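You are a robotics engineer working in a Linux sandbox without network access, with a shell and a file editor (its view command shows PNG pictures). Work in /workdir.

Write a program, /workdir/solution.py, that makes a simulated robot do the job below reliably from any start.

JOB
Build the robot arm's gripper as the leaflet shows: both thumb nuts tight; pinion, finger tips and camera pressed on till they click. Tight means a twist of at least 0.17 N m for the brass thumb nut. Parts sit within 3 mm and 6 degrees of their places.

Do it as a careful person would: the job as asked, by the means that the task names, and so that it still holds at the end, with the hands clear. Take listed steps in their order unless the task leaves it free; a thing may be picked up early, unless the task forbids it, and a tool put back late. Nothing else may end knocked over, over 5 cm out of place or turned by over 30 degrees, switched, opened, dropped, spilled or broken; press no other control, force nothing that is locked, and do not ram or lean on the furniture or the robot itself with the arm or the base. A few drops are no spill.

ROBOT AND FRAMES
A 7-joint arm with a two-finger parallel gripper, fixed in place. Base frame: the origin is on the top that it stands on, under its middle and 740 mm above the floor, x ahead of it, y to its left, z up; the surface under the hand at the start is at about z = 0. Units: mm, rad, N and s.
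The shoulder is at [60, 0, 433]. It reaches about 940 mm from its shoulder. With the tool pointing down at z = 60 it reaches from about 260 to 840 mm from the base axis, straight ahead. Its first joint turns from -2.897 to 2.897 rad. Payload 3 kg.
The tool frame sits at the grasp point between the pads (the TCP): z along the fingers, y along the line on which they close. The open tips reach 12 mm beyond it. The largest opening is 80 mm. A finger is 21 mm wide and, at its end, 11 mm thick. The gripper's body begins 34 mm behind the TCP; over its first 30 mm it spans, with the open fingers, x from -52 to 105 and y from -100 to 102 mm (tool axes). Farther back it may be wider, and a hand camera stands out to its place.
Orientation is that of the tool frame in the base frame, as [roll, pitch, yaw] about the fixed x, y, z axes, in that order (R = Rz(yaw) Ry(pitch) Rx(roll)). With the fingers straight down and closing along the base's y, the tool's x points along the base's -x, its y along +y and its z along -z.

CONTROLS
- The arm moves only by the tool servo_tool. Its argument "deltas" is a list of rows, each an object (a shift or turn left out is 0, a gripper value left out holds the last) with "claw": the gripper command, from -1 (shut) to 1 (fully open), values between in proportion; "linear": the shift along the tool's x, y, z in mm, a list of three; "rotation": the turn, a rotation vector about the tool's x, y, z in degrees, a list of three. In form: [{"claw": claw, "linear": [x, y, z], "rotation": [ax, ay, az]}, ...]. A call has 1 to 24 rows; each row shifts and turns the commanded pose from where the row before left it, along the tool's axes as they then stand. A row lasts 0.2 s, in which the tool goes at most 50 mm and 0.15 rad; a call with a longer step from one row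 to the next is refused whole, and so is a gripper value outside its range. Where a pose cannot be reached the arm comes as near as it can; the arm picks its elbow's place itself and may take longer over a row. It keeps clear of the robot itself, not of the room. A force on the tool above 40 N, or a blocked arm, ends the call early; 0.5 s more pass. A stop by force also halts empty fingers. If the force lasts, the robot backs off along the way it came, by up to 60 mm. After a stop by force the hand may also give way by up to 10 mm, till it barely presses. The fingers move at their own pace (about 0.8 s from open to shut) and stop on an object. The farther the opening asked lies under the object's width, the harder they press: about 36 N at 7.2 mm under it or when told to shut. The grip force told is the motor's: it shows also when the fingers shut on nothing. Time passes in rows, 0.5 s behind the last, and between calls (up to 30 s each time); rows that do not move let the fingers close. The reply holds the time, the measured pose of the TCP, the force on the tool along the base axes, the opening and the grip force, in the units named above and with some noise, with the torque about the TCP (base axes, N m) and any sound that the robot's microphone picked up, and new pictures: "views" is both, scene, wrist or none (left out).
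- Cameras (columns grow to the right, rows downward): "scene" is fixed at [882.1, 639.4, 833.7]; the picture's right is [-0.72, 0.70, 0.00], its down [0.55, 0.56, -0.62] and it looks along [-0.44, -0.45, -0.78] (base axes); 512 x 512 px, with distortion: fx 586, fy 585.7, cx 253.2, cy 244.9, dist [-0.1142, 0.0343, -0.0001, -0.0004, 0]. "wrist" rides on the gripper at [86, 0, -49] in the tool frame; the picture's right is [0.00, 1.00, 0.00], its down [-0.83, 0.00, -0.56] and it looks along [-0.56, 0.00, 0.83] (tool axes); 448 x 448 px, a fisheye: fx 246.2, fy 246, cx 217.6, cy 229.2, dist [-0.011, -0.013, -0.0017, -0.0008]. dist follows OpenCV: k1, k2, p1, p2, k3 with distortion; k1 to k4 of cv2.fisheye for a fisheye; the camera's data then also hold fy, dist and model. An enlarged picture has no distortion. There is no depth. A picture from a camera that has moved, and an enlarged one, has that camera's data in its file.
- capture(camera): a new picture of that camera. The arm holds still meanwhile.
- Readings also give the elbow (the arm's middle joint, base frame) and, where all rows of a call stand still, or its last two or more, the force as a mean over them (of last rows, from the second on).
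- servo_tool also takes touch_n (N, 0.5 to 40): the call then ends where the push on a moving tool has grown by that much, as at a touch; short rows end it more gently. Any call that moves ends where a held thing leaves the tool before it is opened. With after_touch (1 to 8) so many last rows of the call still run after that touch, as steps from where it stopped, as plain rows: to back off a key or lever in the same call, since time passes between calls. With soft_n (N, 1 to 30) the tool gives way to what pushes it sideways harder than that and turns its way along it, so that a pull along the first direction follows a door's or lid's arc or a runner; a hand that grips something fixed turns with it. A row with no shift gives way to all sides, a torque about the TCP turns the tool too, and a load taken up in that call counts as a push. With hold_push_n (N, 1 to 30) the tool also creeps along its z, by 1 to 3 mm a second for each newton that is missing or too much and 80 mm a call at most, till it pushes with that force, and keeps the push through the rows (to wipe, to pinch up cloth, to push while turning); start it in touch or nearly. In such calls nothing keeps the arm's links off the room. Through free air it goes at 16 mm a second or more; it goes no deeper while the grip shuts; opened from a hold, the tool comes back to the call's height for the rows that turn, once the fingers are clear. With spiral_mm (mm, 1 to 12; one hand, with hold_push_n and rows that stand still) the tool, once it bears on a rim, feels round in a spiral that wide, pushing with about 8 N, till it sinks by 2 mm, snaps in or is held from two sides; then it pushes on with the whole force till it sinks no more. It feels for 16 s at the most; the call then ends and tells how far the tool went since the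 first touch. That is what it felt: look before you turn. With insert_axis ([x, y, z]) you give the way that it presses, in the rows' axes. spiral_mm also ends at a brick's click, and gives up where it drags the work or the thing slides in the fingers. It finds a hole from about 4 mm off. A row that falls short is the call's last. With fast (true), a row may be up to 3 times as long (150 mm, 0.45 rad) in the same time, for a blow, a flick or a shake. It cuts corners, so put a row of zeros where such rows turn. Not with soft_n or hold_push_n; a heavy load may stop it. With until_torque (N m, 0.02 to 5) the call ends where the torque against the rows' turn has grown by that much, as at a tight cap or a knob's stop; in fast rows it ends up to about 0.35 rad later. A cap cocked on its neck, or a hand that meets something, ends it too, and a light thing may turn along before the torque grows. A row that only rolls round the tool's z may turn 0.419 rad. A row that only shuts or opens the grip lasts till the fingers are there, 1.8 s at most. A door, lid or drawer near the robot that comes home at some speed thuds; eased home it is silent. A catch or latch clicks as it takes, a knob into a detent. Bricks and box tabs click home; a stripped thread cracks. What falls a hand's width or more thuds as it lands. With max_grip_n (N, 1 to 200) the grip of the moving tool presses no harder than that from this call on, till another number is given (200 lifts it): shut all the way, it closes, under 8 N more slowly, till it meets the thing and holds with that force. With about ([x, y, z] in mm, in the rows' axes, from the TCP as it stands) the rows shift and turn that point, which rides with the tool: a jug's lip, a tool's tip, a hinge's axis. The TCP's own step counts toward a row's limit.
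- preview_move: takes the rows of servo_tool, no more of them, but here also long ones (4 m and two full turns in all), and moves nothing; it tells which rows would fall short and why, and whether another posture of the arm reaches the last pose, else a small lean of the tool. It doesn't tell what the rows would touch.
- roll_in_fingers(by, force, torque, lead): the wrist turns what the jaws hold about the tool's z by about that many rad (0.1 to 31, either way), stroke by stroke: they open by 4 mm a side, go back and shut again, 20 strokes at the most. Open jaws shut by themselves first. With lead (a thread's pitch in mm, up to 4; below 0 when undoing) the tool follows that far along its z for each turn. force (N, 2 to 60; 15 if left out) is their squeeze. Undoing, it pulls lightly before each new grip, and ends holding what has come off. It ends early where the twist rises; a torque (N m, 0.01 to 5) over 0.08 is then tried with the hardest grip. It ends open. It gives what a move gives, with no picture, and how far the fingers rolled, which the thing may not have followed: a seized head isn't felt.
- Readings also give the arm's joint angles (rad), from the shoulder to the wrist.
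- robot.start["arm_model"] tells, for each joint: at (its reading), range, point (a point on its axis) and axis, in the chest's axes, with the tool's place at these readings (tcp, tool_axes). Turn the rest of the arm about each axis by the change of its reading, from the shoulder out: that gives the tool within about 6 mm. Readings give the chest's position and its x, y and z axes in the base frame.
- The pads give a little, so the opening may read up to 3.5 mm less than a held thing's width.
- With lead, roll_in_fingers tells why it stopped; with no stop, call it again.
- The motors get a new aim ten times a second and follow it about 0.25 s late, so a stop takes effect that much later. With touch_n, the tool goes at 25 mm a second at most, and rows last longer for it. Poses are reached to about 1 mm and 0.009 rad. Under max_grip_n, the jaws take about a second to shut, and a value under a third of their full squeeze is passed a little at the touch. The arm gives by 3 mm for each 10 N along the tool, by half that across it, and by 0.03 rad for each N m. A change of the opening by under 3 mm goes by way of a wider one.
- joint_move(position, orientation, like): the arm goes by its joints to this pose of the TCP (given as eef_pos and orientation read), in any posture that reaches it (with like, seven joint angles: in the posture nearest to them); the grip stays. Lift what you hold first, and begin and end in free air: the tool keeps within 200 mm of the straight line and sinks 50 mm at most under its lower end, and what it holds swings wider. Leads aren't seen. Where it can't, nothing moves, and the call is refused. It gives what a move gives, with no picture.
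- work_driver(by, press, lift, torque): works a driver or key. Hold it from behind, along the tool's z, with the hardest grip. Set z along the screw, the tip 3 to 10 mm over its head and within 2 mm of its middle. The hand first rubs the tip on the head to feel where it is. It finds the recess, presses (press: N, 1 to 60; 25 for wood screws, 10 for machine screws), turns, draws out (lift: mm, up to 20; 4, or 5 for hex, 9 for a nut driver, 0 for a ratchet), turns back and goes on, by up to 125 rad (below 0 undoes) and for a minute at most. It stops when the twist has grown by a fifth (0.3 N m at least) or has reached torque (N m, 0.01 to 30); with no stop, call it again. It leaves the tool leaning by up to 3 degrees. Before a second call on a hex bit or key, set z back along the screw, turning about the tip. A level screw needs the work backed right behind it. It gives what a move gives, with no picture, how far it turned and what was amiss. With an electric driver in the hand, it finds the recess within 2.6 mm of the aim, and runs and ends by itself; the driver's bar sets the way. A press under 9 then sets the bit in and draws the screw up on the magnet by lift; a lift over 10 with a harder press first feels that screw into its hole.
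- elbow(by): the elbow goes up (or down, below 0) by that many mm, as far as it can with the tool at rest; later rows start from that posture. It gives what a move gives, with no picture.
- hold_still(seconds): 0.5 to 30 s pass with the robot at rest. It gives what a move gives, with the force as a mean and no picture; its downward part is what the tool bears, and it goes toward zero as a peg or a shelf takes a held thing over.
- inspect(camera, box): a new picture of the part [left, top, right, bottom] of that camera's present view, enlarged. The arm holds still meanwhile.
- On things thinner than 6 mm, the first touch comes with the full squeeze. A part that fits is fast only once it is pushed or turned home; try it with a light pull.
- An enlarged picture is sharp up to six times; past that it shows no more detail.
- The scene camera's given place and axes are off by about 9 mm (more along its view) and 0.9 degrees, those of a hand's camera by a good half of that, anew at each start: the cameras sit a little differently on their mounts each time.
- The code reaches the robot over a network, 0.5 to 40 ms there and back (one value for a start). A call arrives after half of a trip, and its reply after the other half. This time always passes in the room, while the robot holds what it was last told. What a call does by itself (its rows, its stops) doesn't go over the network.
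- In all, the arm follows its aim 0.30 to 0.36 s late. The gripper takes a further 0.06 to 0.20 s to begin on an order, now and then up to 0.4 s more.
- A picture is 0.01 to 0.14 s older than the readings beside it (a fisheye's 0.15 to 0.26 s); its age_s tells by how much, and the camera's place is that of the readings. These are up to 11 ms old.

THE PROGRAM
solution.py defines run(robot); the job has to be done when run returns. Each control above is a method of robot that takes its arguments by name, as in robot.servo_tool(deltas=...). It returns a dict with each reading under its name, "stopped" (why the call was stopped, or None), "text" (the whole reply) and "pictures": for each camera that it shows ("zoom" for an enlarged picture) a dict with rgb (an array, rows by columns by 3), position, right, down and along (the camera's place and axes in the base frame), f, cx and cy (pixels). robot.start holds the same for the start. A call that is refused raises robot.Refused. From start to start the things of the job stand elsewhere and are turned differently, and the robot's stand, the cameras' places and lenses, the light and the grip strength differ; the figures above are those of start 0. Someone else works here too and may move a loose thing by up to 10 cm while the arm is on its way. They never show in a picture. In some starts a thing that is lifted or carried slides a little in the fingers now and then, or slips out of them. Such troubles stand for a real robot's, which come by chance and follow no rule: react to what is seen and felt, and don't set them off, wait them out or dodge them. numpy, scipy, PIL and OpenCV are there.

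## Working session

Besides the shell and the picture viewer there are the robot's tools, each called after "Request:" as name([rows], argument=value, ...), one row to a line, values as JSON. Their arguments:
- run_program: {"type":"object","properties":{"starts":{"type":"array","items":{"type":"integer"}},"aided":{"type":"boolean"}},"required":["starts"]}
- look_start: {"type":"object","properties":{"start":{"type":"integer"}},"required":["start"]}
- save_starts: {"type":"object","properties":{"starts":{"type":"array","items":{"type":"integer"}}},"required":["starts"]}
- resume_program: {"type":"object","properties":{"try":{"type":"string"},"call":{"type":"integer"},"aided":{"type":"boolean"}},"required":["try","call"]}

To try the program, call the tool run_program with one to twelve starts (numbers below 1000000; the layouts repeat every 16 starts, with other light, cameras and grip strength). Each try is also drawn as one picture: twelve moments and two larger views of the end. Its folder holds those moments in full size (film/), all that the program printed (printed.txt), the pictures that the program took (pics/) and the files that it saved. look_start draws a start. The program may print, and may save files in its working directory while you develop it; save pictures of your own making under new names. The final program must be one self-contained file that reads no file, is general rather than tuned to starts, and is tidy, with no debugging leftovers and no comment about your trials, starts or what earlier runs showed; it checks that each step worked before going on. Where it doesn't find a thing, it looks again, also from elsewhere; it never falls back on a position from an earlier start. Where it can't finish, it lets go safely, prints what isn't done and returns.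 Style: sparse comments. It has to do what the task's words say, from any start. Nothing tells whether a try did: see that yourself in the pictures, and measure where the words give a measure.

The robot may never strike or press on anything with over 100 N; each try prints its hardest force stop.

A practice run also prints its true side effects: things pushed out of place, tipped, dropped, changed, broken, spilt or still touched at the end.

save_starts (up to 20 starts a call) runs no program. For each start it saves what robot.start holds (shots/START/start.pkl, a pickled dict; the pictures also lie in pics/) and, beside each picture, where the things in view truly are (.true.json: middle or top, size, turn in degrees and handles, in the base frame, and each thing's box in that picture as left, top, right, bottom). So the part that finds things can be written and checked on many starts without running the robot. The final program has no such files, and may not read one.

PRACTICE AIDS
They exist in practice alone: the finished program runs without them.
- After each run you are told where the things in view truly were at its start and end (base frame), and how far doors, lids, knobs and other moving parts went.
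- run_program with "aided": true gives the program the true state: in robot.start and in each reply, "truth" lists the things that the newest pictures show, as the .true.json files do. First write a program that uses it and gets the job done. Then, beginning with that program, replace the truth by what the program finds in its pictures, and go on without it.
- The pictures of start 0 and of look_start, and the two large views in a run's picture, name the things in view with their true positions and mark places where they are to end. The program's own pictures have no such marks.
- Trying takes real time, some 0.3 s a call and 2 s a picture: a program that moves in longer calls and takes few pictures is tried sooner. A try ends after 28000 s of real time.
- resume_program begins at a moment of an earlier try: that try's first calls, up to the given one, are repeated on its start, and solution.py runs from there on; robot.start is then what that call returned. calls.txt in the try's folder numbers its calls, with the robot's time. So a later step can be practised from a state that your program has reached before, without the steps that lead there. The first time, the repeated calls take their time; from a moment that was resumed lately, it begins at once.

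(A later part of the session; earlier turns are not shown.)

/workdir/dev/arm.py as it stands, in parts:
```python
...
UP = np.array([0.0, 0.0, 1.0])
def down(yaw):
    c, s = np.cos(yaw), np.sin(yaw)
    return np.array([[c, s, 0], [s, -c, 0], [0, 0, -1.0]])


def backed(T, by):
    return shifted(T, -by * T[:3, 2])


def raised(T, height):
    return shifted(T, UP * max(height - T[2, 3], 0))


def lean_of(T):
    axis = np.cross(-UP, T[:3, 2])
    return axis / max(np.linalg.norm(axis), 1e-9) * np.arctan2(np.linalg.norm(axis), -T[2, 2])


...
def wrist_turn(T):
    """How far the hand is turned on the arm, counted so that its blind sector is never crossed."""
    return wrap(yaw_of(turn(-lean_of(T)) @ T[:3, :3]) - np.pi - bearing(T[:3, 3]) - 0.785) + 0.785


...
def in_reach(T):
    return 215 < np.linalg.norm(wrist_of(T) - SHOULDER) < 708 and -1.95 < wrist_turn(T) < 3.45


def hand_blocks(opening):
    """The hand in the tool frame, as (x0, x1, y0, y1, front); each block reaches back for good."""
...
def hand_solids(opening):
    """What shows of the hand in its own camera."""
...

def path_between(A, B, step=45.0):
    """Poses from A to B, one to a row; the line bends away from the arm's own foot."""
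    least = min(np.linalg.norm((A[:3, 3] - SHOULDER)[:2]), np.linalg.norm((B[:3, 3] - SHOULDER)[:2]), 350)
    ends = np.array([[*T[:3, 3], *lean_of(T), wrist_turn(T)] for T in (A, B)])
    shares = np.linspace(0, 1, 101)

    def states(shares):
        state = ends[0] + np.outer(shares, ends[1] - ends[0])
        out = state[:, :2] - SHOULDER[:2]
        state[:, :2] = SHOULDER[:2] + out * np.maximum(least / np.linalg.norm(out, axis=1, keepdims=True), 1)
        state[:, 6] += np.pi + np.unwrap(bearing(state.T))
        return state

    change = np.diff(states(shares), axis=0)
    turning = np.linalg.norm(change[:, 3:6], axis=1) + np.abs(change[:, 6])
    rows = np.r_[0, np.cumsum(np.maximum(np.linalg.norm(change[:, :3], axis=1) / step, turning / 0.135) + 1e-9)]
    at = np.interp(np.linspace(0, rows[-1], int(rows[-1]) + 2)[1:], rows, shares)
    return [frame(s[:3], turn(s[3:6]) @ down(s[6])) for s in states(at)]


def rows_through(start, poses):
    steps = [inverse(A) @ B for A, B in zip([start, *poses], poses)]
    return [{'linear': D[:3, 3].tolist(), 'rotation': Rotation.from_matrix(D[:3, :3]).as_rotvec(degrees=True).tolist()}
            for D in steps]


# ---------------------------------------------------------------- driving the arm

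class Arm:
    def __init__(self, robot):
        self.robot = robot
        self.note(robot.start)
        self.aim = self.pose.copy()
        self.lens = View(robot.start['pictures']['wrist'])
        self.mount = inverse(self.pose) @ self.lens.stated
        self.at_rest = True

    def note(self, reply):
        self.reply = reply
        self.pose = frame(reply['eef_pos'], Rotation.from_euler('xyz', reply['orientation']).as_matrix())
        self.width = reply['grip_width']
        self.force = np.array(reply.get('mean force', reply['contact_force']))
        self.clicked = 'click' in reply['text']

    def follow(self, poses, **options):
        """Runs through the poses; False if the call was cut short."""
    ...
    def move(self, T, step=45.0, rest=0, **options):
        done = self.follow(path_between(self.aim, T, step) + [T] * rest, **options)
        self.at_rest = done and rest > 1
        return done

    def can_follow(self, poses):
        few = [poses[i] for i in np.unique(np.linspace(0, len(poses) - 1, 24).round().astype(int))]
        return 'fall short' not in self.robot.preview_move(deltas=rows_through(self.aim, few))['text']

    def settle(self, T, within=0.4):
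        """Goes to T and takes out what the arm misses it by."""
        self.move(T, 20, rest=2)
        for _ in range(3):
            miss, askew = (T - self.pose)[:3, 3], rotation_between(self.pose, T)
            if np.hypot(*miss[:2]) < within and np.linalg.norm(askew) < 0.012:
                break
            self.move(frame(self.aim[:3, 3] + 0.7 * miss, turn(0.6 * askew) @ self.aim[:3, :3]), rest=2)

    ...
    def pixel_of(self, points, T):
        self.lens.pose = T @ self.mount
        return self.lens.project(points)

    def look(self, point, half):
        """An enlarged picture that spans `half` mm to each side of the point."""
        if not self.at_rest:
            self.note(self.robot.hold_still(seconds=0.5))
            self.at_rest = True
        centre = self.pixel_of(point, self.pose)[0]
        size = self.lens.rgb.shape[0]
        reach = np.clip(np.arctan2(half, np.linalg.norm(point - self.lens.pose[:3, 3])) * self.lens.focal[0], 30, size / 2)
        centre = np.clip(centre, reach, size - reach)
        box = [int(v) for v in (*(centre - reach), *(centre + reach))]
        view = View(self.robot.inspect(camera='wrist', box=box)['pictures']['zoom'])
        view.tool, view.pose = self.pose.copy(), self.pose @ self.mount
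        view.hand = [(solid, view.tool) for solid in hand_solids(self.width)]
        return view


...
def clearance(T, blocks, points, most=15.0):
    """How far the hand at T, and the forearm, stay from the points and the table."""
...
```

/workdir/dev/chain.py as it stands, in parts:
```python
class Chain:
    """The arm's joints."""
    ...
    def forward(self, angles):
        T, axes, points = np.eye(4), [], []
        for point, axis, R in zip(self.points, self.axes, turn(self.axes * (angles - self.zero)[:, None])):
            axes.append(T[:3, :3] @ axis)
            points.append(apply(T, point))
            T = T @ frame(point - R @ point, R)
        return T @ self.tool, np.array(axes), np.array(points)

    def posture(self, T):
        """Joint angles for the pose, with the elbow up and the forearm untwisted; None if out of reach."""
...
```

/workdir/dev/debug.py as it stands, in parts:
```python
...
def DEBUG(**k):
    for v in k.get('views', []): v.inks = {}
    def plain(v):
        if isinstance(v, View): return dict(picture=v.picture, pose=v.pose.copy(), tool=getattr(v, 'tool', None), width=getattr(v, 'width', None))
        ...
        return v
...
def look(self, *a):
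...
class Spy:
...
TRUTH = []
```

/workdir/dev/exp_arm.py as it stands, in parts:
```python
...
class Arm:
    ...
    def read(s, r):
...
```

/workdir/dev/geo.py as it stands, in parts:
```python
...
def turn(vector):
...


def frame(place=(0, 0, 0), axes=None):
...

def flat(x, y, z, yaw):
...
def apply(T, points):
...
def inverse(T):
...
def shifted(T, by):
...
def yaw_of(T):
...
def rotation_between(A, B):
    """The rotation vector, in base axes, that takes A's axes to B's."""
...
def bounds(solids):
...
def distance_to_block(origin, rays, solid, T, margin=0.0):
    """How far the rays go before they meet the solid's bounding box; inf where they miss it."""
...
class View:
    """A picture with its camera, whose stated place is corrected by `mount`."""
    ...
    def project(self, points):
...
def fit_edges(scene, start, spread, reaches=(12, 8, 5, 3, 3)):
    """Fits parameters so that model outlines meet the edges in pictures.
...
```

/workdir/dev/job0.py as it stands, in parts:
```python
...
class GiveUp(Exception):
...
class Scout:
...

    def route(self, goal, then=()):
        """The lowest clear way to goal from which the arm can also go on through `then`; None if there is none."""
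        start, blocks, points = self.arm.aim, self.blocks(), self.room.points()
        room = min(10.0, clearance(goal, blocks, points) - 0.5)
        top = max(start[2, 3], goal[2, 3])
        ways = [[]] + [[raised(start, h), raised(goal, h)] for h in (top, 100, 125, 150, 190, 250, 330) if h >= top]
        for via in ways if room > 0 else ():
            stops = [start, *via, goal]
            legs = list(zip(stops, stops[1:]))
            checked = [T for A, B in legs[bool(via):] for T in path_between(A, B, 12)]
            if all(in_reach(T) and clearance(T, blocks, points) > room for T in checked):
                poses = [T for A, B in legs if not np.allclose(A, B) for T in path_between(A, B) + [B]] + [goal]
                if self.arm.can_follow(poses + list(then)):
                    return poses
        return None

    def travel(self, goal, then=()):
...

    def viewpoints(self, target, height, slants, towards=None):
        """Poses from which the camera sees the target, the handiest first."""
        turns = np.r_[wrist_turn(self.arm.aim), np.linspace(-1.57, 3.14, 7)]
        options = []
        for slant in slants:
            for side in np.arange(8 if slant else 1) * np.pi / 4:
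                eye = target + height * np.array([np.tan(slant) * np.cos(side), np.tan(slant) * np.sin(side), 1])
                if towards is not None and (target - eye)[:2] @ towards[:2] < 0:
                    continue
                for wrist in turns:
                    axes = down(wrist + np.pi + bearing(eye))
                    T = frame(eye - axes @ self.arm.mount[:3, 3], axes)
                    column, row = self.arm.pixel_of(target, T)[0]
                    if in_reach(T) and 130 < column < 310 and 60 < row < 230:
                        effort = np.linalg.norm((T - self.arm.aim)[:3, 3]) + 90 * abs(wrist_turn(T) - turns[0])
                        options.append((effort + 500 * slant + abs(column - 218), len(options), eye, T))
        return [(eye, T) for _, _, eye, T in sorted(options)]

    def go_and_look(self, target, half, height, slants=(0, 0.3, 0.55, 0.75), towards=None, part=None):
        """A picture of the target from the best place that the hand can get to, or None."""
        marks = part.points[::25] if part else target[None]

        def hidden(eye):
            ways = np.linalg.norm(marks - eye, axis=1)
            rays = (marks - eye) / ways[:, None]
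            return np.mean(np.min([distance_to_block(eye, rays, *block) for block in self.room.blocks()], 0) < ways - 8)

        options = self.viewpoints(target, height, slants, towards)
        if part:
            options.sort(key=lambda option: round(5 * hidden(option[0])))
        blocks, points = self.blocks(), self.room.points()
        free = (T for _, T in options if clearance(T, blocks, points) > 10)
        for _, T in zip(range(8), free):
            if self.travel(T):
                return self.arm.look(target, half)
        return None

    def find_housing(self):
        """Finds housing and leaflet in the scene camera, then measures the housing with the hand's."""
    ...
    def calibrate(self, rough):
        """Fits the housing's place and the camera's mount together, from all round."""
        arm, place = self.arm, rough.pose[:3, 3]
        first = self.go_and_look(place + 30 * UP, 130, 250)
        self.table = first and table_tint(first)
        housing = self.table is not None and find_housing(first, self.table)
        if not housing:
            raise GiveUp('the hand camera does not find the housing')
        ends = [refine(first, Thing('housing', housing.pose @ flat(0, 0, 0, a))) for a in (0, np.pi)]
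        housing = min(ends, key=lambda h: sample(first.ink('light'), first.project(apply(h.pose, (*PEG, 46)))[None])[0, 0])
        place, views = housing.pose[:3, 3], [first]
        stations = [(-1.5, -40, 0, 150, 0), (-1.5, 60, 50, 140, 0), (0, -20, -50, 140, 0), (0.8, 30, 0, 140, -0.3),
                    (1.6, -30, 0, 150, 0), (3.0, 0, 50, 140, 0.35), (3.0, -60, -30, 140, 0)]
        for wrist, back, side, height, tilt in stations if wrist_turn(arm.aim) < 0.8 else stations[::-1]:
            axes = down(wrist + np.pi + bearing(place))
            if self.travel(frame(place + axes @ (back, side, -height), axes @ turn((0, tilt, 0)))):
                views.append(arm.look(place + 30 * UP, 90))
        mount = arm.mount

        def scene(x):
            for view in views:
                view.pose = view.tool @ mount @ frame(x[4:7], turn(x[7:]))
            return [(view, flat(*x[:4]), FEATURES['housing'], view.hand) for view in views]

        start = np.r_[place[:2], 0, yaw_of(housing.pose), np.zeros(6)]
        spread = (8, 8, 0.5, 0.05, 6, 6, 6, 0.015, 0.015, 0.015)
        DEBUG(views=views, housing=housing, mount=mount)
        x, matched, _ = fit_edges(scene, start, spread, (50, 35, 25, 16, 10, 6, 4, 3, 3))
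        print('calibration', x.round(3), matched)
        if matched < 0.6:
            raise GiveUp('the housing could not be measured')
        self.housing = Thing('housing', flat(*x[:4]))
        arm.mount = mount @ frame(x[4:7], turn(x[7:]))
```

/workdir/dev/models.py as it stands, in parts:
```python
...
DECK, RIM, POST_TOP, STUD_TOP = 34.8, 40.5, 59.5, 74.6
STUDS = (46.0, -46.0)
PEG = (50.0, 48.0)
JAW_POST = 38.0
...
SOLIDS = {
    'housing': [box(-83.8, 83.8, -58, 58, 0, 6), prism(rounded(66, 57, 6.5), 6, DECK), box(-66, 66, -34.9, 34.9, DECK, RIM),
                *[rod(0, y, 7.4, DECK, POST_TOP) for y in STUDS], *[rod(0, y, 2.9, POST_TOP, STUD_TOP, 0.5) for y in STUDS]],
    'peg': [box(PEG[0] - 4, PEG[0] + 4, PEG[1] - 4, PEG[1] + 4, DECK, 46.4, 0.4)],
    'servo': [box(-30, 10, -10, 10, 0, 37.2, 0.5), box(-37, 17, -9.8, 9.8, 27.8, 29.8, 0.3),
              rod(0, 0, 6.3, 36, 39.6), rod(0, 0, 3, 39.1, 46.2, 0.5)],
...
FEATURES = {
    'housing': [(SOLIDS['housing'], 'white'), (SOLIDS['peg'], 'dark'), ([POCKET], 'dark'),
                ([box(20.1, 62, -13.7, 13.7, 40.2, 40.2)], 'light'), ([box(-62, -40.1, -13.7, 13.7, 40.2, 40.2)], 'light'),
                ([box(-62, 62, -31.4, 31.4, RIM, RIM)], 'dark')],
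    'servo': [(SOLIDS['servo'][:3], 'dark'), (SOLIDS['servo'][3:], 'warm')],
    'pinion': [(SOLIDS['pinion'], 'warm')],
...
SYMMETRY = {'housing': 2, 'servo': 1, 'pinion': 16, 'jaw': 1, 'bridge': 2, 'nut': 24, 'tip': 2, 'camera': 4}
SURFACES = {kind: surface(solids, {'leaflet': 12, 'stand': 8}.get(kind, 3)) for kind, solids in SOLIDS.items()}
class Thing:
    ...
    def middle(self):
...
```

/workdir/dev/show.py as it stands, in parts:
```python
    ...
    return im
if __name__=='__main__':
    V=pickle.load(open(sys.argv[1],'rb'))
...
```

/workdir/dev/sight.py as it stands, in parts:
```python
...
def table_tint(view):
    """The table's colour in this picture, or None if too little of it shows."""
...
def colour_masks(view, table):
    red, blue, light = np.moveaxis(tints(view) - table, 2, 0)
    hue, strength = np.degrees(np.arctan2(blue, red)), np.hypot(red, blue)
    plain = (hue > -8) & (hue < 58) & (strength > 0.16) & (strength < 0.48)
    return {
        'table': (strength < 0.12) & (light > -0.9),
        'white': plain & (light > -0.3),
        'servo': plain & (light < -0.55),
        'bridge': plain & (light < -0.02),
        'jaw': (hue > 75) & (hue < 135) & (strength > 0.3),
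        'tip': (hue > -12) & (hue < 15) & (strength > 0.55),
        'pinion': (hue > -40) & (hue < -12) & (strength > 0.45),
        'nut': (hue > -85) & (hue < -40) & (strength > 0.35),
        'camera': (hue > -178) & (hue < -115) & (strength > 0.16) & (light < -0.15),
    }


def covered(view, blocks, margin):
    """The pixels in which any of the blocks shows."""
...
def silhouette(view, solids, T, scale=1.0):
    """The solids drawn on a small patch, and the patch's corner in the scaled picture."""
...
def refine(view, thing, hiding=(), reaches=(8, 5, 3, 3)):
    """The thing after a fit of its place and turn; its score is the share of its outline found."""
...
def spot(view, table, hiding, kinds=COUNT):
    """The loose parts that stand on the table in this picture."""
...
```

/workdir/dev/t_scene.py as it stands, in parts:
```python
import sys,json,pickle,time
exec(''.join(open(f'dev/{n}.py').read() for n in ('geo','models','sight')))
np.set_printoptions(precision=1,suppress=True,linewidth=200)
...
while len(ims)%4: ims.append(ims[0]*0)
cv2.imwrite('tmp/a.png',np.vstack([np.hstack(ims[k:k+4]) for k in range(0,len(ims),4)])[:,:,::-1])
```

```bash
cd /workdir && python3 - <<'E'
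s=open('dev/arm.py').read()
a=s.index('def path_between'); b=s.index('def rows_through')
s=s[:a]+'''def line_between(A, B, step):
    """Poses on the straight way from A to B, one to a row."""
    shift, spin = (B - A)[:3, 3], rotation_between(A, B)
    rows = int(max(np.linalg.norm(shift) / step, np.linalg.norm(spin) / 0.13)) + 1
    return [frame(A[:3, 3] + u * shift, turn(u * spin) @ A[:3, :3]) for u in np.arange(1, rows + 1) / rows]


'''+s[b:]
s=s.replace('\n\n# ---------------------------------------------------------------- driving the arm', open('dev/chain.py').read()+'\n\n# ---------------------------------------------------------------- driving the arm')
s=s.replace("        self.note(robot.start)\n","        self.chain = Chain(robot.start)\n        self.note(robot.start)\n")
s=s.replace("        self.width = reply['grip_width']\n","        self.angles = np.array(reply['joint angles'])\n        self.width = reply['grip_width']\n")
s=s.replace("path_between(self.aim, T, step)","line_between(self.aim, T, step)")
a=s.index('    def can_follow'); b=s.index('    def settle')
s=s[:a]+'''    def swing(self, T, angles):
        """Goes to T by the joints; False if that is refused or cut short."""
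        try:
            self.note(self.robot.joint_move(position=T[:3, 3].tolist(), like=angles.tolist(),
                                            orientation=Rotation.from_matrix(T[:3, :3]).as_euler('xyz').tolist()))
        except self.robot.Refused:
            return False
        self.at_rest = False
        self.aim = self.pose.copy() if self.reply['stopped'] else T
        return not self.reply['stopped']

    def can_follow(self, poses):
        return 'fall short' not in self.robot.preview_move(deltas=rows_through(self.aim, poses))['text']

'''+s[b:]
s=s.replace("def lean_of","def lean_of").replace("< 708 and -1.95 < wrist_turn(T) < 3.45","< 708 and -1.9 < wrist_turn(T) < 3.45")
open('dev/arm.py','w').write(s)
s=open('dev/job0.py').read()
a=s.index('    def route'); b=s.index('    def viewpoints')
s=s[:a]+'''    def travel(self, goal):
        """Goes to goal by the lowest clear way; False if there is none."""
        arm, blocks, points = self.arm, self.blocks(), self.room.points()
        room = min(10.0, clearance(goal, blocks, points) - 0.5)
        for height in (0, 100, 125, 150, 190, 250, 330) if room > 0 else ():
            out, over = raised(arm.aim, height), raised(goal, height)
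            first = arm.angles if np.allclose(out, arm.aim) else arm.chain.posture(out)
            last = arm.chain.posture(over)
            if first is None or last is None:
                continue
            shares = np.linspace(0, 1, int(np.abs(last - first) @ (50, 50, 30, 30, 15, 20, 8)) + 3)[1:]
            way = [arm.chain.forward(first + u * (last - first))[0] for u in shares] + line_between(over, goal, 12)
            if all(clearance(T, blocks, points) > room for T in way):
                return ((np.allclose(out, arm.aim) or arm.move(out)) and arm.swing(over, last)
                        and (np.allclose(over, goal) or arm.move(goal, 30, rest=2)))
        return False

'''+s[b:]
s=s.replace("spread = (8, 8, 0.5, 0.05, 6, 6, 6,","spread = (8, 8, 0.5, 0.05, 6, 6, 10,")
s=s.replace("""        stations = [(-1.5, -40, 0, 150, 0), (-1.5, 60, 50, 140, 0), (0, -20, -50, 140, 0), (0.8, 30, 0, 140, -0.3),
                    (1.6, -30, 0, 150, 0), (3.0, 0, 50, 140, 0.35), (3.0, -60, -30, 140, 0)]""","""        stations = [(-1.5, -40, 0, 150, 0), (-1.5, 50, 50, 140, 0), (0, -20, -50, 140, 0), (0, -10, 0, 150, 0.3),
                    (1.6, -30, 0, 150, 0), (3.0, 10, 40, 140, -0.3), (3.0, -50, -30, 150, 0)]""")
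s+='''
    def note_parts(self, view):
        """Replaces what is known of the loose parts in view by what the picture shows."""
        table = table_tint(view)
        self.table = self.table if table is None else table
        hiding = self.room.blocks() + view.hand
        seen = spot(view, self.table, hiding)
        DEBUG(survey=view, fixed=self.room.fixed, parts=seen)

        def in_plain_view(part):
            pixels = view.project(part.points[::20])
            return ((pixels > 5) & (pixels < len(view.rgb) - 5)).all() and self.share_hidden(view.pose[:3, 3], part, hiding) < 0.3

        seen = [part for part in seen if part.score > 0.3]
        near = lambda a, b: a.kind == b.kind and np.linalg.norm((a.middle - b.middle)[:2]) < 18
        kept = [old for old in self.room.loose if not in_plain_view(old)]
        fresh = [new for new in seen if in_plain_view(new) or not any(near(new, old) for old in kept)]
        self.room.loose = [old for old in kept if not any(near(new, old) for new in fresh)] + fresh
        return seen

    @staticmethod
    def share_hidden(eye, part, blocks):
        marks = part.points[::20]
        ways = np.linalg.norm(marks - eye, axis=1)
        rays = (marks - eye) / ways[:, None]
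        return np.mean(np.min([distance_to_block(eye, rays, *block) for block in blocks], 0) < ways - 5)

    def survey(self, wanted=None, turn_by=0.0):
        """Looks over the table on both sides of the housing; with a kind, only till one is seen."""
        for out in (1, 0, -1):
            towards = turn((0, 0, turn_by)) @ self.housing.pose[:3, 0] * out
            view = self.go_and_look(self.housing.pose[:3, 3] + 260 * towards, 230, 340, (0.3, 0.55) if out else (0, 0.3), towards)
            if view and any(part.kind == wanted for part in self.note_parts(view)):
                return

    def locate(self, kind):
        """A loose part of the kind, measured from close by."""
        for turn_by in (0, 0.5, -0.5, 1.57, None):
            for _ in range(4):
                known = [part for part in self.room.loose if part.kind == kind]
                if not known:
                    break
                part = max(known, key=lambda p: p.score - np.linalg.norm(p.middle - self.housing.middle) / 1000)
                view = self.go_and_look(part.middle, 120, 210, part=part)
                self.room.loose.remove(part)
                seen = [p for p in (self.note_parts(view) if view else ()) if p.kind == kind and p in self.room.loose]
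                for new in sorted(seen, key=lambda p: np.linalg.norm(p.middle - part.middle))[:1]:
                    fitted = refine(view, new, view.hand)
                    print('  located', kind, fitted.middle[:2].round(1), round(np.degrees(yaw_of(fitted.pose)), 1), round(new.score, 2), round(fitted.score, 2))
                    if fitted.score > 0.4:
                        new.pose = fitted.pose
                        return new
            if turn_by is not None:
                self.survey(kind, turn_by)
        raise GiveUp(f'no loose {kind} was found')
'''
a=s.index("        marks = part.points[::25]"); b=s.index("        options = self.viewpoints")
s=s[:a]+s[b:]
s=s.replace("round(5 * hidden(option[0]))","round(5 * self.share_hidden(option[0], part, self.room.blocks()))")
open('dev/job0.py','w').write(s)
E
rm dev/chain.py
cat > dev/job1.py <<'E'


# ---------------------------------------------------------------- the job

class Grip:
    """A way to hold a part: over (x, y) of it, finger ends at `floor`, closing on `width`."""

    def __init__(self, x, y, floor, yaw, width, lean=0.0):
        self.x, self.y, self.floor, self.yaw, self.width, self.lean = x, y, floor, yaw, width, lean
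        height = floor + 12 * np.cos(lean) + 10.5 * abs(np.sin(lean))
        self.pose = frame((x, y, height), down(yaw) @ turn((0, lean, 0)))


def grips(x, y, floor, widths, count=4, first=0.0):
    return [Grip(x, y, floor, first + k * 2 * np.pi / count, widths[k % len(widths)]) for k in range(count)]


GRIPS = {
    'servo': grips(-10, 0, 30, [20], 2),
    'pinion': grips(0, 0, 2.2, [35.3], 16, np.pi / 16),
    'jaw': grips(0, 0, 26.5, [16, 10]),
    'bridge': grips(0, 0, 6, [28, 16]),
    'nut': grips(0, 0, 3, [24.3], 24),
    'tip': grips(0, 0, 7, [20, 15]) + grips(0, 0, 14, [20, 15]),
    'camera': grips(0, 0, 10, [18]) + grips(0, 0, 14.5, [18]),
}


class Step:
    """A part's place on the housing, and how far above it the part first meets its guide."""

    def __init__(self, name, kind, place, entry):
        self.name, self.kind, self.seat, self.entry = name, kind, flat(*place), entry


STEPS = [
    Step('servo', 'servo', (0, 0, 7, 0), 28),
    Step('pinion', 'pinion', (0, 0, 46.6, 0), 7),
    *[Step(f'jaw {k + 1}', 'jaw', (side * JAW_POST, 0, DECK, k * np.pi), 23.5) for k, side in enumerate((1, -1))],
    Step('bridge plate', 'bridge', (0, 0, POST_TOP, 0), 15.5),
    *[Step(f'thumb nut {k + 1}', 'nut', (0, y, POST_TOP + 4, 0), 11.5) for k, y in enumerate(STUDS)],
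    *[Step(f'finger tip {k + 1}', 'tip', (side * JAW_POST, 0, DECK + 43.8, 0), 13.5) for k, side in enumerate((1, -1))],
    Step('camera', 'camera', (*PEG, DECK, 0), 12),
]


class Builder(Scout):
    def say(self, tag):
        r = self.arm.reply
        extra = [l for l in r['text'].split('\n') if l.split(':')[0] not in ('time', 'eef_pos', 'orientation', 'contact_force', 'mean force', 'moment', 'grip_width', 'grasp_force', 'joint angles', 'elbow', 'chest position', 'chest axes') and not l.startswith(('joints allow', 'stops so far'))]
        print('   ', tag, r['time'], 'tcp', apply(inverse(self.housing.pose), self.arm.pose[:3, 3]).round(1), 'F', self.arm.force.round(1), r['moment'], 'w', r['grip_width'], r['grasp_force'], [e[:260] for e in extra])

    def fitting_grips(self, part, seat):
        """Grips with room both where the part lies and at its seat: (grip, opening, seat as turned), best first."""
        points = self.room.points(without=part)
        seats = [seat @ flat(0, 0, 0, k * 2 * np.pi / SYMMETRY[part.kind]) for k in range(SYMMETRY[part.kind])]
        options, at_seat = [], {}
        for grip in GRIPS[part.kind]:
            T = part.pose @ grip.pose
            if not (in_reach(T) and in_reach(backed(T, 60))):
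                continue
            room, opening = max((clearance(T, hand_blocks(grip.width + gap), points, 8) + gap / 5, grip.width + gap) for gap in (14, 8))
            if room < 3.2 or clearance(T, hand_blocks(opening), points) < 1.2:
                continue
            for turned in seats:
                P = turned @ grip.pose
                key = (*np.round(P[:3, 0], 2), grip.floor, grip.width)
                if key not in at_seat:
                    at_seat[key] = clearance(P, hand_blocks(grip.width + 6), points, 6) if in_reach(P) else 0
                if at_seat[key] > 1:
                    effort = abs(wrist_turn(T) - wrist_turn(self.arm.aim)) + abs(wrist_turn(P) - wrist_turn(T))
                    options.append((-room - at_seat[key] + 0.3 * effort + 0.2 * grip.floor, len(options), grip, opening, turned))
        return [option[2:] for option in sorted(options)]

    def look_in_hand(self):
        arm, held = self.arm, self.held
        view = arm.look(apply(arm.pose, held.middle), 0.5 * np.linalg.norm(np.ptp(SURFACES[held.kind], axis=0)) + 10)

        def pose(x):
            return frame(x[:3], turn(x[3:])) @ held.pose
        x, matched, sd = fit_edges(lambda x: [(view, view.tool @ pose(x), FEATURES[held.kind], view.hand)], np.zeros(6),
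                                   (3, 0.5, 3, 0.01, 0.08, 0.02), (25, 16, 10, 6, 4, 3))
        DEBUG(inhand=view, held=held, x=x)
        print('    in hand', x.round(3), round(matched, 2), sd.round(3))

    def pick(self, part, grip, opening):
        arm = self.arm
        top = bounds(SOLIDS[part.kind])[1][2]
        arm.grip(opening)
        if not self.travel(backed(part.pose @ grip.pose, top - grip.floor + 22)):
            return 'no way'
        view = arm.look(part.middle, 0.5 * np.linalg.norm(np.ptp(SURFACES[part.kind], axis=0)) + 12)
        now = refine(view, part, view.hand, (20, 12, 8, 5, 3, 3))
        DEBUG(close=view, part=now)
        print('    close', (now.middle - part.middle).round(2), rotation_between(part.pose, now.pose).round(3), round(now.score, 2))
        if now.score < 0.45:
            return 'moved'
        part.pose = now.pose
        T = part.pose @ grip.pose
        arm.settle(backed(T, top - grip.floor + 6))
        arm.move(T, 5, touch_n=6)
        self.say('down')
        before = arm.pose.copy()
        arm.grip(0)
        self.say('shut')
        pose = inverse(before) @ part.pose
        pose[1, 3] = inverse(grip.pose)[1, 3]
        self.room.loose.remove(part)
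        self.held = Thing(part.kind, pose)
        self.look_in_hand()
        arm.move(shifted(arm.aim, 40 * UP), 15)
        self.say('lifted')
        return 'ok'

    def push(self, force, rows=8, **options):
        arm = self.arm
        arm.follow([arm.aim] * rows, hold_push_n=force, **options)
        arm.aim = backed(arm.pose, -0.3 * abs(arm.force[2]))
        self.say(f'push {force} {options}')

    def place(self, step, seat, grip):
        arm = self.arm
        P = seat @ inverse(self.held.pose)
        top = max(thing.points[:, 2].max() for thing in self.room.fixed[3:] + [self.housing] if thing.kind != 'leaflet')
        print('    travel', self.travel(shifted(P, (top + 12 - seat[2, 3]) * UP)))
        arm.settle(shifted(P, (step.entry + 5) * UP))
        self.look_in_hand()
        self.say('over')
        arm.move(shifted(P, -1.5 * UP), 3, touch_n=4)
        self.say(f'in, left {arm.pose[2, 3] - P[2, 3]:.1f}')
        if step.kind == 'nut':
            self.push(4)
            for _ in range(5):
                arm.note(self.robot.roll_in_fingers(by=12, force=15, torque=0.25, lead=1.0))
                self.say('roll')
                arm.aim = arm.pose.copy()
                if 'twist' in arm.reply['text']:
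                    break
        elif step.kind in ('pinion', 'tip', 'camera'):
            for force in (8, 14, 20, 28):
                self.push(force)
                print('      left', round(arm.pose[2, 3] - P[2, 3], 1))
                if arm.clicked:
                    break
        elif arm.pose[2, 3] - P[2, 3] > 2.5:
            self.push(10, spiral_mm=3)
            print('      left', round(arm.pose[2, 3] - P[2, 3], 1))
        if step.kind != 'nut':
            arm.move(backed(arm.aim, 0.3 * abs(arm.force[2])))
        arm.grip(grip.width + 6)
        self.say('open')
        self.held = None
        arm.move(raised(arm.aim, top + 45), 15)
        self.room.fixed.append(Thing(step.kind, seat))
        view = arm.look(apply(seat, (0, 0, 15)), 60)
        DEBUG(after=view, fixed=self.room.fixed)
        for t in TRUTH:
            if np.linalg.norm(np.array(t['centre']) - Thing(step.kind, seat).middle) < 14:
                print('    truth', t['name'], apply(inverse(self.housing.pose), t['centre']).round(1), t['yaw'], t['tilt'], t['foot_top_z'], {k: v for k, v in t.items() if k not in ('name', 'centre', 'yaw', 'tilt', 'foot_top_z', 'size', 'box')})

    def fit(self, step):
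        seat = self.housing.pose @ step.seat
        print(step.name, self.arm.reply['time'])
        for _ in range(4):
            part = self.locate(step.kind)
            options = self.fitting_grips(part, seat)
            print('  options', len(options))
            for grip, opening, turned in options[:3]:
                result = self.pick(part, grip, opening)
                print('  pick', result, round(grip.yaw, 2), grip.width, grip.floor)
                if result == 'ok':
                    return self.place(step, turned, grip)
                if result == 'moved':
                    break
        raise GiveUp('no grip')


def run(robot):
    builder = Builder(Spy(robot))
    builder.find_housing()
    builder.survey()
    print([(p.kind, *p.middle[:2].round().astype(int).tolist(), round(p.score, 2)) for p in builder.room.loose])
    for step in STEPS:
        builder.fit(step)
E
cat > dev/build.sh <<'E'
cd /workdir; cat dev/geo.py dev/models.py dev/sight.py dev/arm.py dev/job0.py dev/debug.py dev/job1.py "$@" > solution.py; python3 -c "import ast;ast.parse(open('solution.py').read())"
E
sh dev/build.sh
cat > dev/t_survey.py <<'E'
import sys,json,pickle,time
exec(''.join(open(f'dev/{n}.py').read() for n in ('geo','models','sight','arm')))
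np.set_printoptions(precision=1,suppress=True,linewidth=200)
def load(path):
    f=open(path,'rb')
    while True:
        try: yield pickle.load(f)
        except EOFError: return
def view_of(d):
    v=View(d['picture']); v.pose=d['pose']; v.tool=d['tool']; v.width=d['width']
    v.hand=[(s,v.tool) for s in hand_solids(d['width'])]; return v
def draw(v,things,im=None):
    im=v.rgb.copy() if im is None else im
    for p in things:
        patch,c=silhouette(v,SOLIDS[p.kind],p.pose); cs,_=cv2.findContours(patch,0,1); cv2.drawContours(im,cs,-1,(255,0,255),1,offset=tuple(map(int,c)))
        cv2.putText(im,f'{p.kind[:3]} {p.score:.2f}',tuple(map(int,c)),0,.4,(255,255,0))
    return im
def sheet(ims,name='tmp/a.png',cols=4):
    ims=list(ims)
    while len(ims)%cols: ims.append(ims[0]*0)
    cv2.imwrite(name,np.vstack([np.hstack(ims[k:k+cols]) for k in range(0,len(ims),cols)])[:,:,::-1])
if __name__=='__main__':
    ims=[]
    for d in load(sys.argv[1]):
        if 'survey' in d:
            v=view_of(d['survey']); fixed=[Thing(*t) for t in d['fixed']]; tb=table_tint(v)
            hid=[b for t in fixed for b in t.blocks]+v.hand
            parts=spot(v,tb,hid); ims.append(draw(v,parts))
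            m=colour_masks(v,tb); im=np.zeros_like(v.rgb)
            for k,c in dict(table=(0,70,50),white=(255,255,255),bridge=(150,150,150),servo=(90,60,90),jaw=(0,0,255),tip=(255,0,0),pinion=(255,128,0),nut=(255,255,0),camera=(0,255,0)).items(): im[m[k]]=c
            im[covered(v,hid,3)]//=2; ims.append(im)
    sheet(ims[:12],cols=4)
E
python3 dev/t_survey.py runs/014_start7/log.pkl
```

```text
(no output)
```

View /workdir/tmp/a.png

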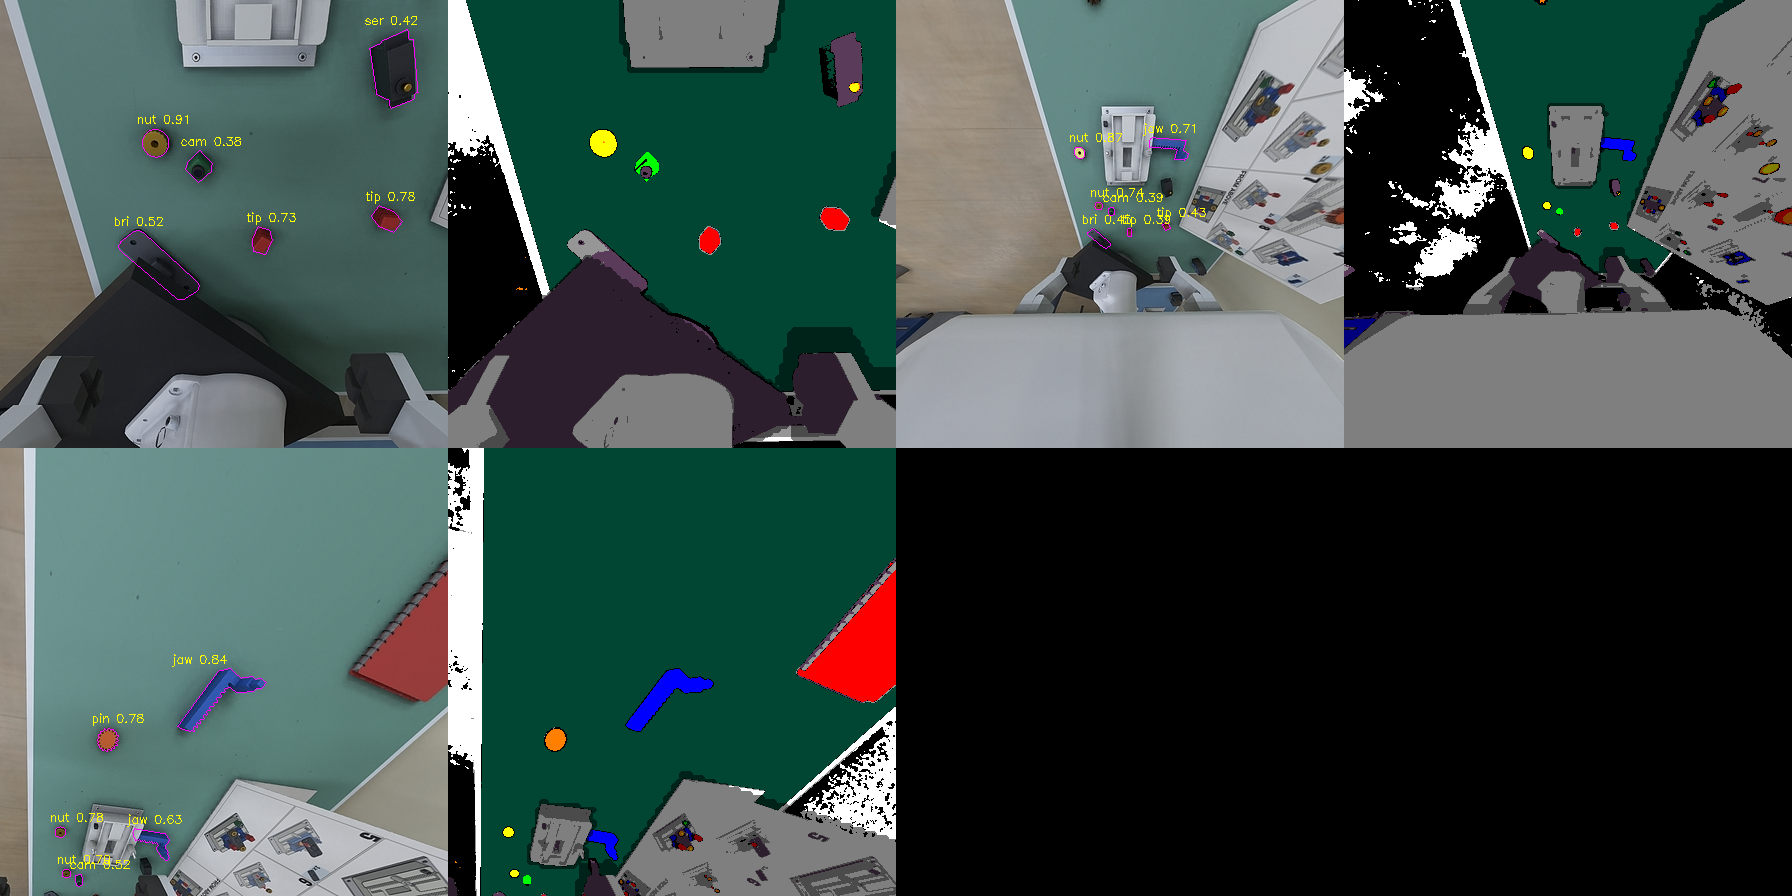

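```bash
cd /workdir && python3 - <<'E'
s=open('dev/sight.py').read()
s=s.replace("""    plain = (hue > -8)""","""    bare = ((strength < 0.1) & (light > -0.9)).astype(np.float32)
    light = light - cv2.blur(light * bare, (81, 81)) / (cv2.blur(bare, (81, 81)) + 0.01)
    plain = (hue > -8)""")
s=s.replace("'table': (strength < 0.12) & (light > -0.9),","'table': (strength < 0.12) & (light > -0.65),")
s=s.replace("'servo': plain & (light < -0.55),","'servo': (red > -0.06) & (strength < 0.48) & (light < np.where(plain, -0.5, -0.7)),")
open('dev/sight.py','w').write(s)
s=open('dev/arm.py').read()
a=s.index("        centre = self.pixel_of(point, self.pose)[0]"); b=s.index("        view.tool, view.pose")
s=s[:a]+"""        centre = self.pixel_of(point, self.pose)[0]
        reach = max(np.arctan2(half, np.linalg.norm(point - self.lens.pose[:3, 3])) * self.lens.focal[0], 30)
        if reach > 125:
            view = View(self.robot.capture(camera='wrist')['pictures']['wrist'])
        else:
            centre = np.clip(centre, reach, len(self.lens.rgb) - reach)
            box = [int(v) for v in (*(centre - reach), *(centre + reach))]
            view = View(self.robot.inspect(camera='wrist', box=box)['pictures']['zoom'])
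"""+s[b:]
open('dev/arm.py','w').write(s)
s=open('dev/job0.py').read()
s=s.replace("260 * towards, 230, 340,","260 * towards, 300, 290,").replace("self.go_and_look(part.middle, 120, 210, part=part)","self.go_and_look(part.middle, 100, 230, part=part)").replace("place + 30 * UP, 130, 250)","place + 30 * UP, 200, 250)")
open('dev/job0.py','w').write(s)
E
python3 dev/t_survey.py runs/014_start7/log.pkl; python3 dev/t_scene.py 0 3 4 10 | cut -c1-330; sh dev/build.sh
```

```text
{'housing': 9593, 'peg': 44, 'servo': 842, 'pinion': 430, 'jaw': 1432, 'bridge': 1163, 'nut': 243, 'tip': 216, 'camera': 231, 'leaflet': 962, 'stand': 4386}
0 H [513.6 195.1] 0 0.78 0.69 L [ 400. -101.] 0 0.93 [0.5 2.4 1.4]
     ser 0.41 170 | jaw 0.76 2 | jaw 0.69 2 | bri 0.56 -4 | pin 0.66 4 | tip 0.58 19 | tip 0.56 4 | nut 0.58 7 | nut 0.86 -4 | cam 0.35 -23 | L[388.0, -107.0]180.0   EXTRA [('bridge', array([110.,   8.]), 0.68)]
3 H [ 400.3 -299. ] 135 0.82 0.67 L [ 193.7 -474.2] -48 0.86 [0.5 2.6 1.9]
     ser 0.47 -8 | jaw 0.73 0 | jaw 0.73 0 | bri 0.57 -4 | pin 0.73 -3 | tip 0.69 10 | tip 0.51 -81 | MISS nut | nut 0.78 -5 | MISS camera   EXTRA [('servo', array([-245., -222.]), 0.7), ('tip', array([ 450., -763.]), 0.65), ('servo', array([-196., -234.]), 0.36)]
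4 H [492.9 178.4] 0 0.86 0.71 L [580. -96.] 0 0.89 [0.7 2.6 2. ]
     ser 0.38 -166 | jaw 0.72 -2 | jaw 0.71 -1 | bri 0.49 5 | pin 0.69 -7 | tip 0.43 34 | tip 0.60 -42 | nut 0.80 -1 | nut 0.74 -5 | cam 0.40 -39   EXTRA [('bridge', array([ 73., -21.]), 0.57), ('bridge', array([ -64., -248.]), 0.39)]
10 H [480.5 155.6] 0 0.69 0.6 L [ 410.  -140.9] -3 0.89 [0.6 2.9 1.7]
     ser 0.40 178 | jaw 0.43 2 | jaw 0.67 -3 | bri 0.32 -4 | pin 0.60 5 | tip 0.65 -7 | tip 0.62 -72 | nut 0.83 4 | nut 0.85 5 | cam 0.38 2   EXTRA []
```

Request:
run_program(starts=[6], aided=true)

```text
start 6: the program crashed; ended at 64 s after 45 calls; force stops 0; side effects: none; picture: runs/017_start6/film.png
truly, at the start (base frame, mm): black gripper servo middle [253.0, -129.0, 23.0], turned -5.0 degrees; blue toothed jaw middle [442.0, -215.0, 29.0], turned 173.0 degrees; blue toothed jaw middle [548.0, -218.0, 29.0], turned 0.0 degrees; grey bridge plate middle [618.0, -75.0, 8.0], turned 34.0 degrees; orange pinion middle [312.0, -194.0, 6.0], turned -170.0 degrees; red finger tip middle [599.0, -165.0, 12.0], turned 135.0 degrees; red finger tip middle [811.0, -152.0, 12.0], turned -55.0 degrees; brass thumb nut middle [682.0, -184.0, 7.0], turned -40.0 degrees; brass thumb nut middle [495.0, -271.0, 7.0], turned -92.0 degrees; green camera middle [648.0, -277.0, 14.0], turned -105.0 degrees
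truly, at the end (base frame, mm): black gripper servo middle [253.0, -129.0, 23.0], turned -5.0 degrees; blue toothed jaw middle [442.0, -215.0, 29.0], turned 173.0 degrees; blue toothed jaw middle [548.0, -218.0, 29.0], turned 0.0 degrees; grey bridge plate middle [618.0, -75.0, 8.0], turned 34.0 degrees; orange pinion middle [312.0, -194.0, 6.0], turned -170.0 degrees; red finger tip middle [599.0, -165.0, 12.0], turned 135.0 degrees; red finger tip middle [811.0, -152.0, 12.0], turned -55.0 degrees; brass thumb nut middle [682.0, -184.0, 7.0], turned -40.0 degrees; brass thumb nut middle [495.0, -271.0, 7.0], turned -92.0 degrees; green camera middle [648.0, -277.0, 14.0], turned -105.0 degrees; leaflet middle [476.0, 129.0, 133.0], turned -1.0 degrees
calibration [ 500.072 -139.85    -0.488    3.141    0.522   -0.671    3.049   -0.001    0.006    0.005] 0.9085563665855637
[('jaw', 443, -216, 0.73), ('nut', 682, -185, 0.92), ('nut', 494, -270, 0.78), ('bridge', 620, -75, 0.76), ('tip', 811, -152, 0.7), ('servo', 251, -130, 0.62), ('tip', 597, -166, 0.39), ('camera', 649, -275, 0.38), ('jaw', 548, -217, 0.32)]
servo 48.0
  located servo [ 253.  -129.6] -5.0 0.69 0.73
  options 0
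  located servo [ 252.6 -129.6] -5.0 0.7 0.72
  options 0
  located servo [ 252.5 -129.4] -5.1 0.67 0.71
  options 0
  located servo [ 252.5 -129.4] -5.2 0.7 0.72
  options 0
Traceback (most recent call last):
  File "solution.py", line 1184, in run
    builder.fit(step)
    ~~~~~~~~~~~^^^^^^
  File "solution.py", line 1175, in fit
    raise GiveUp('no grip')
<run_path>.GiveUp: no grip
```

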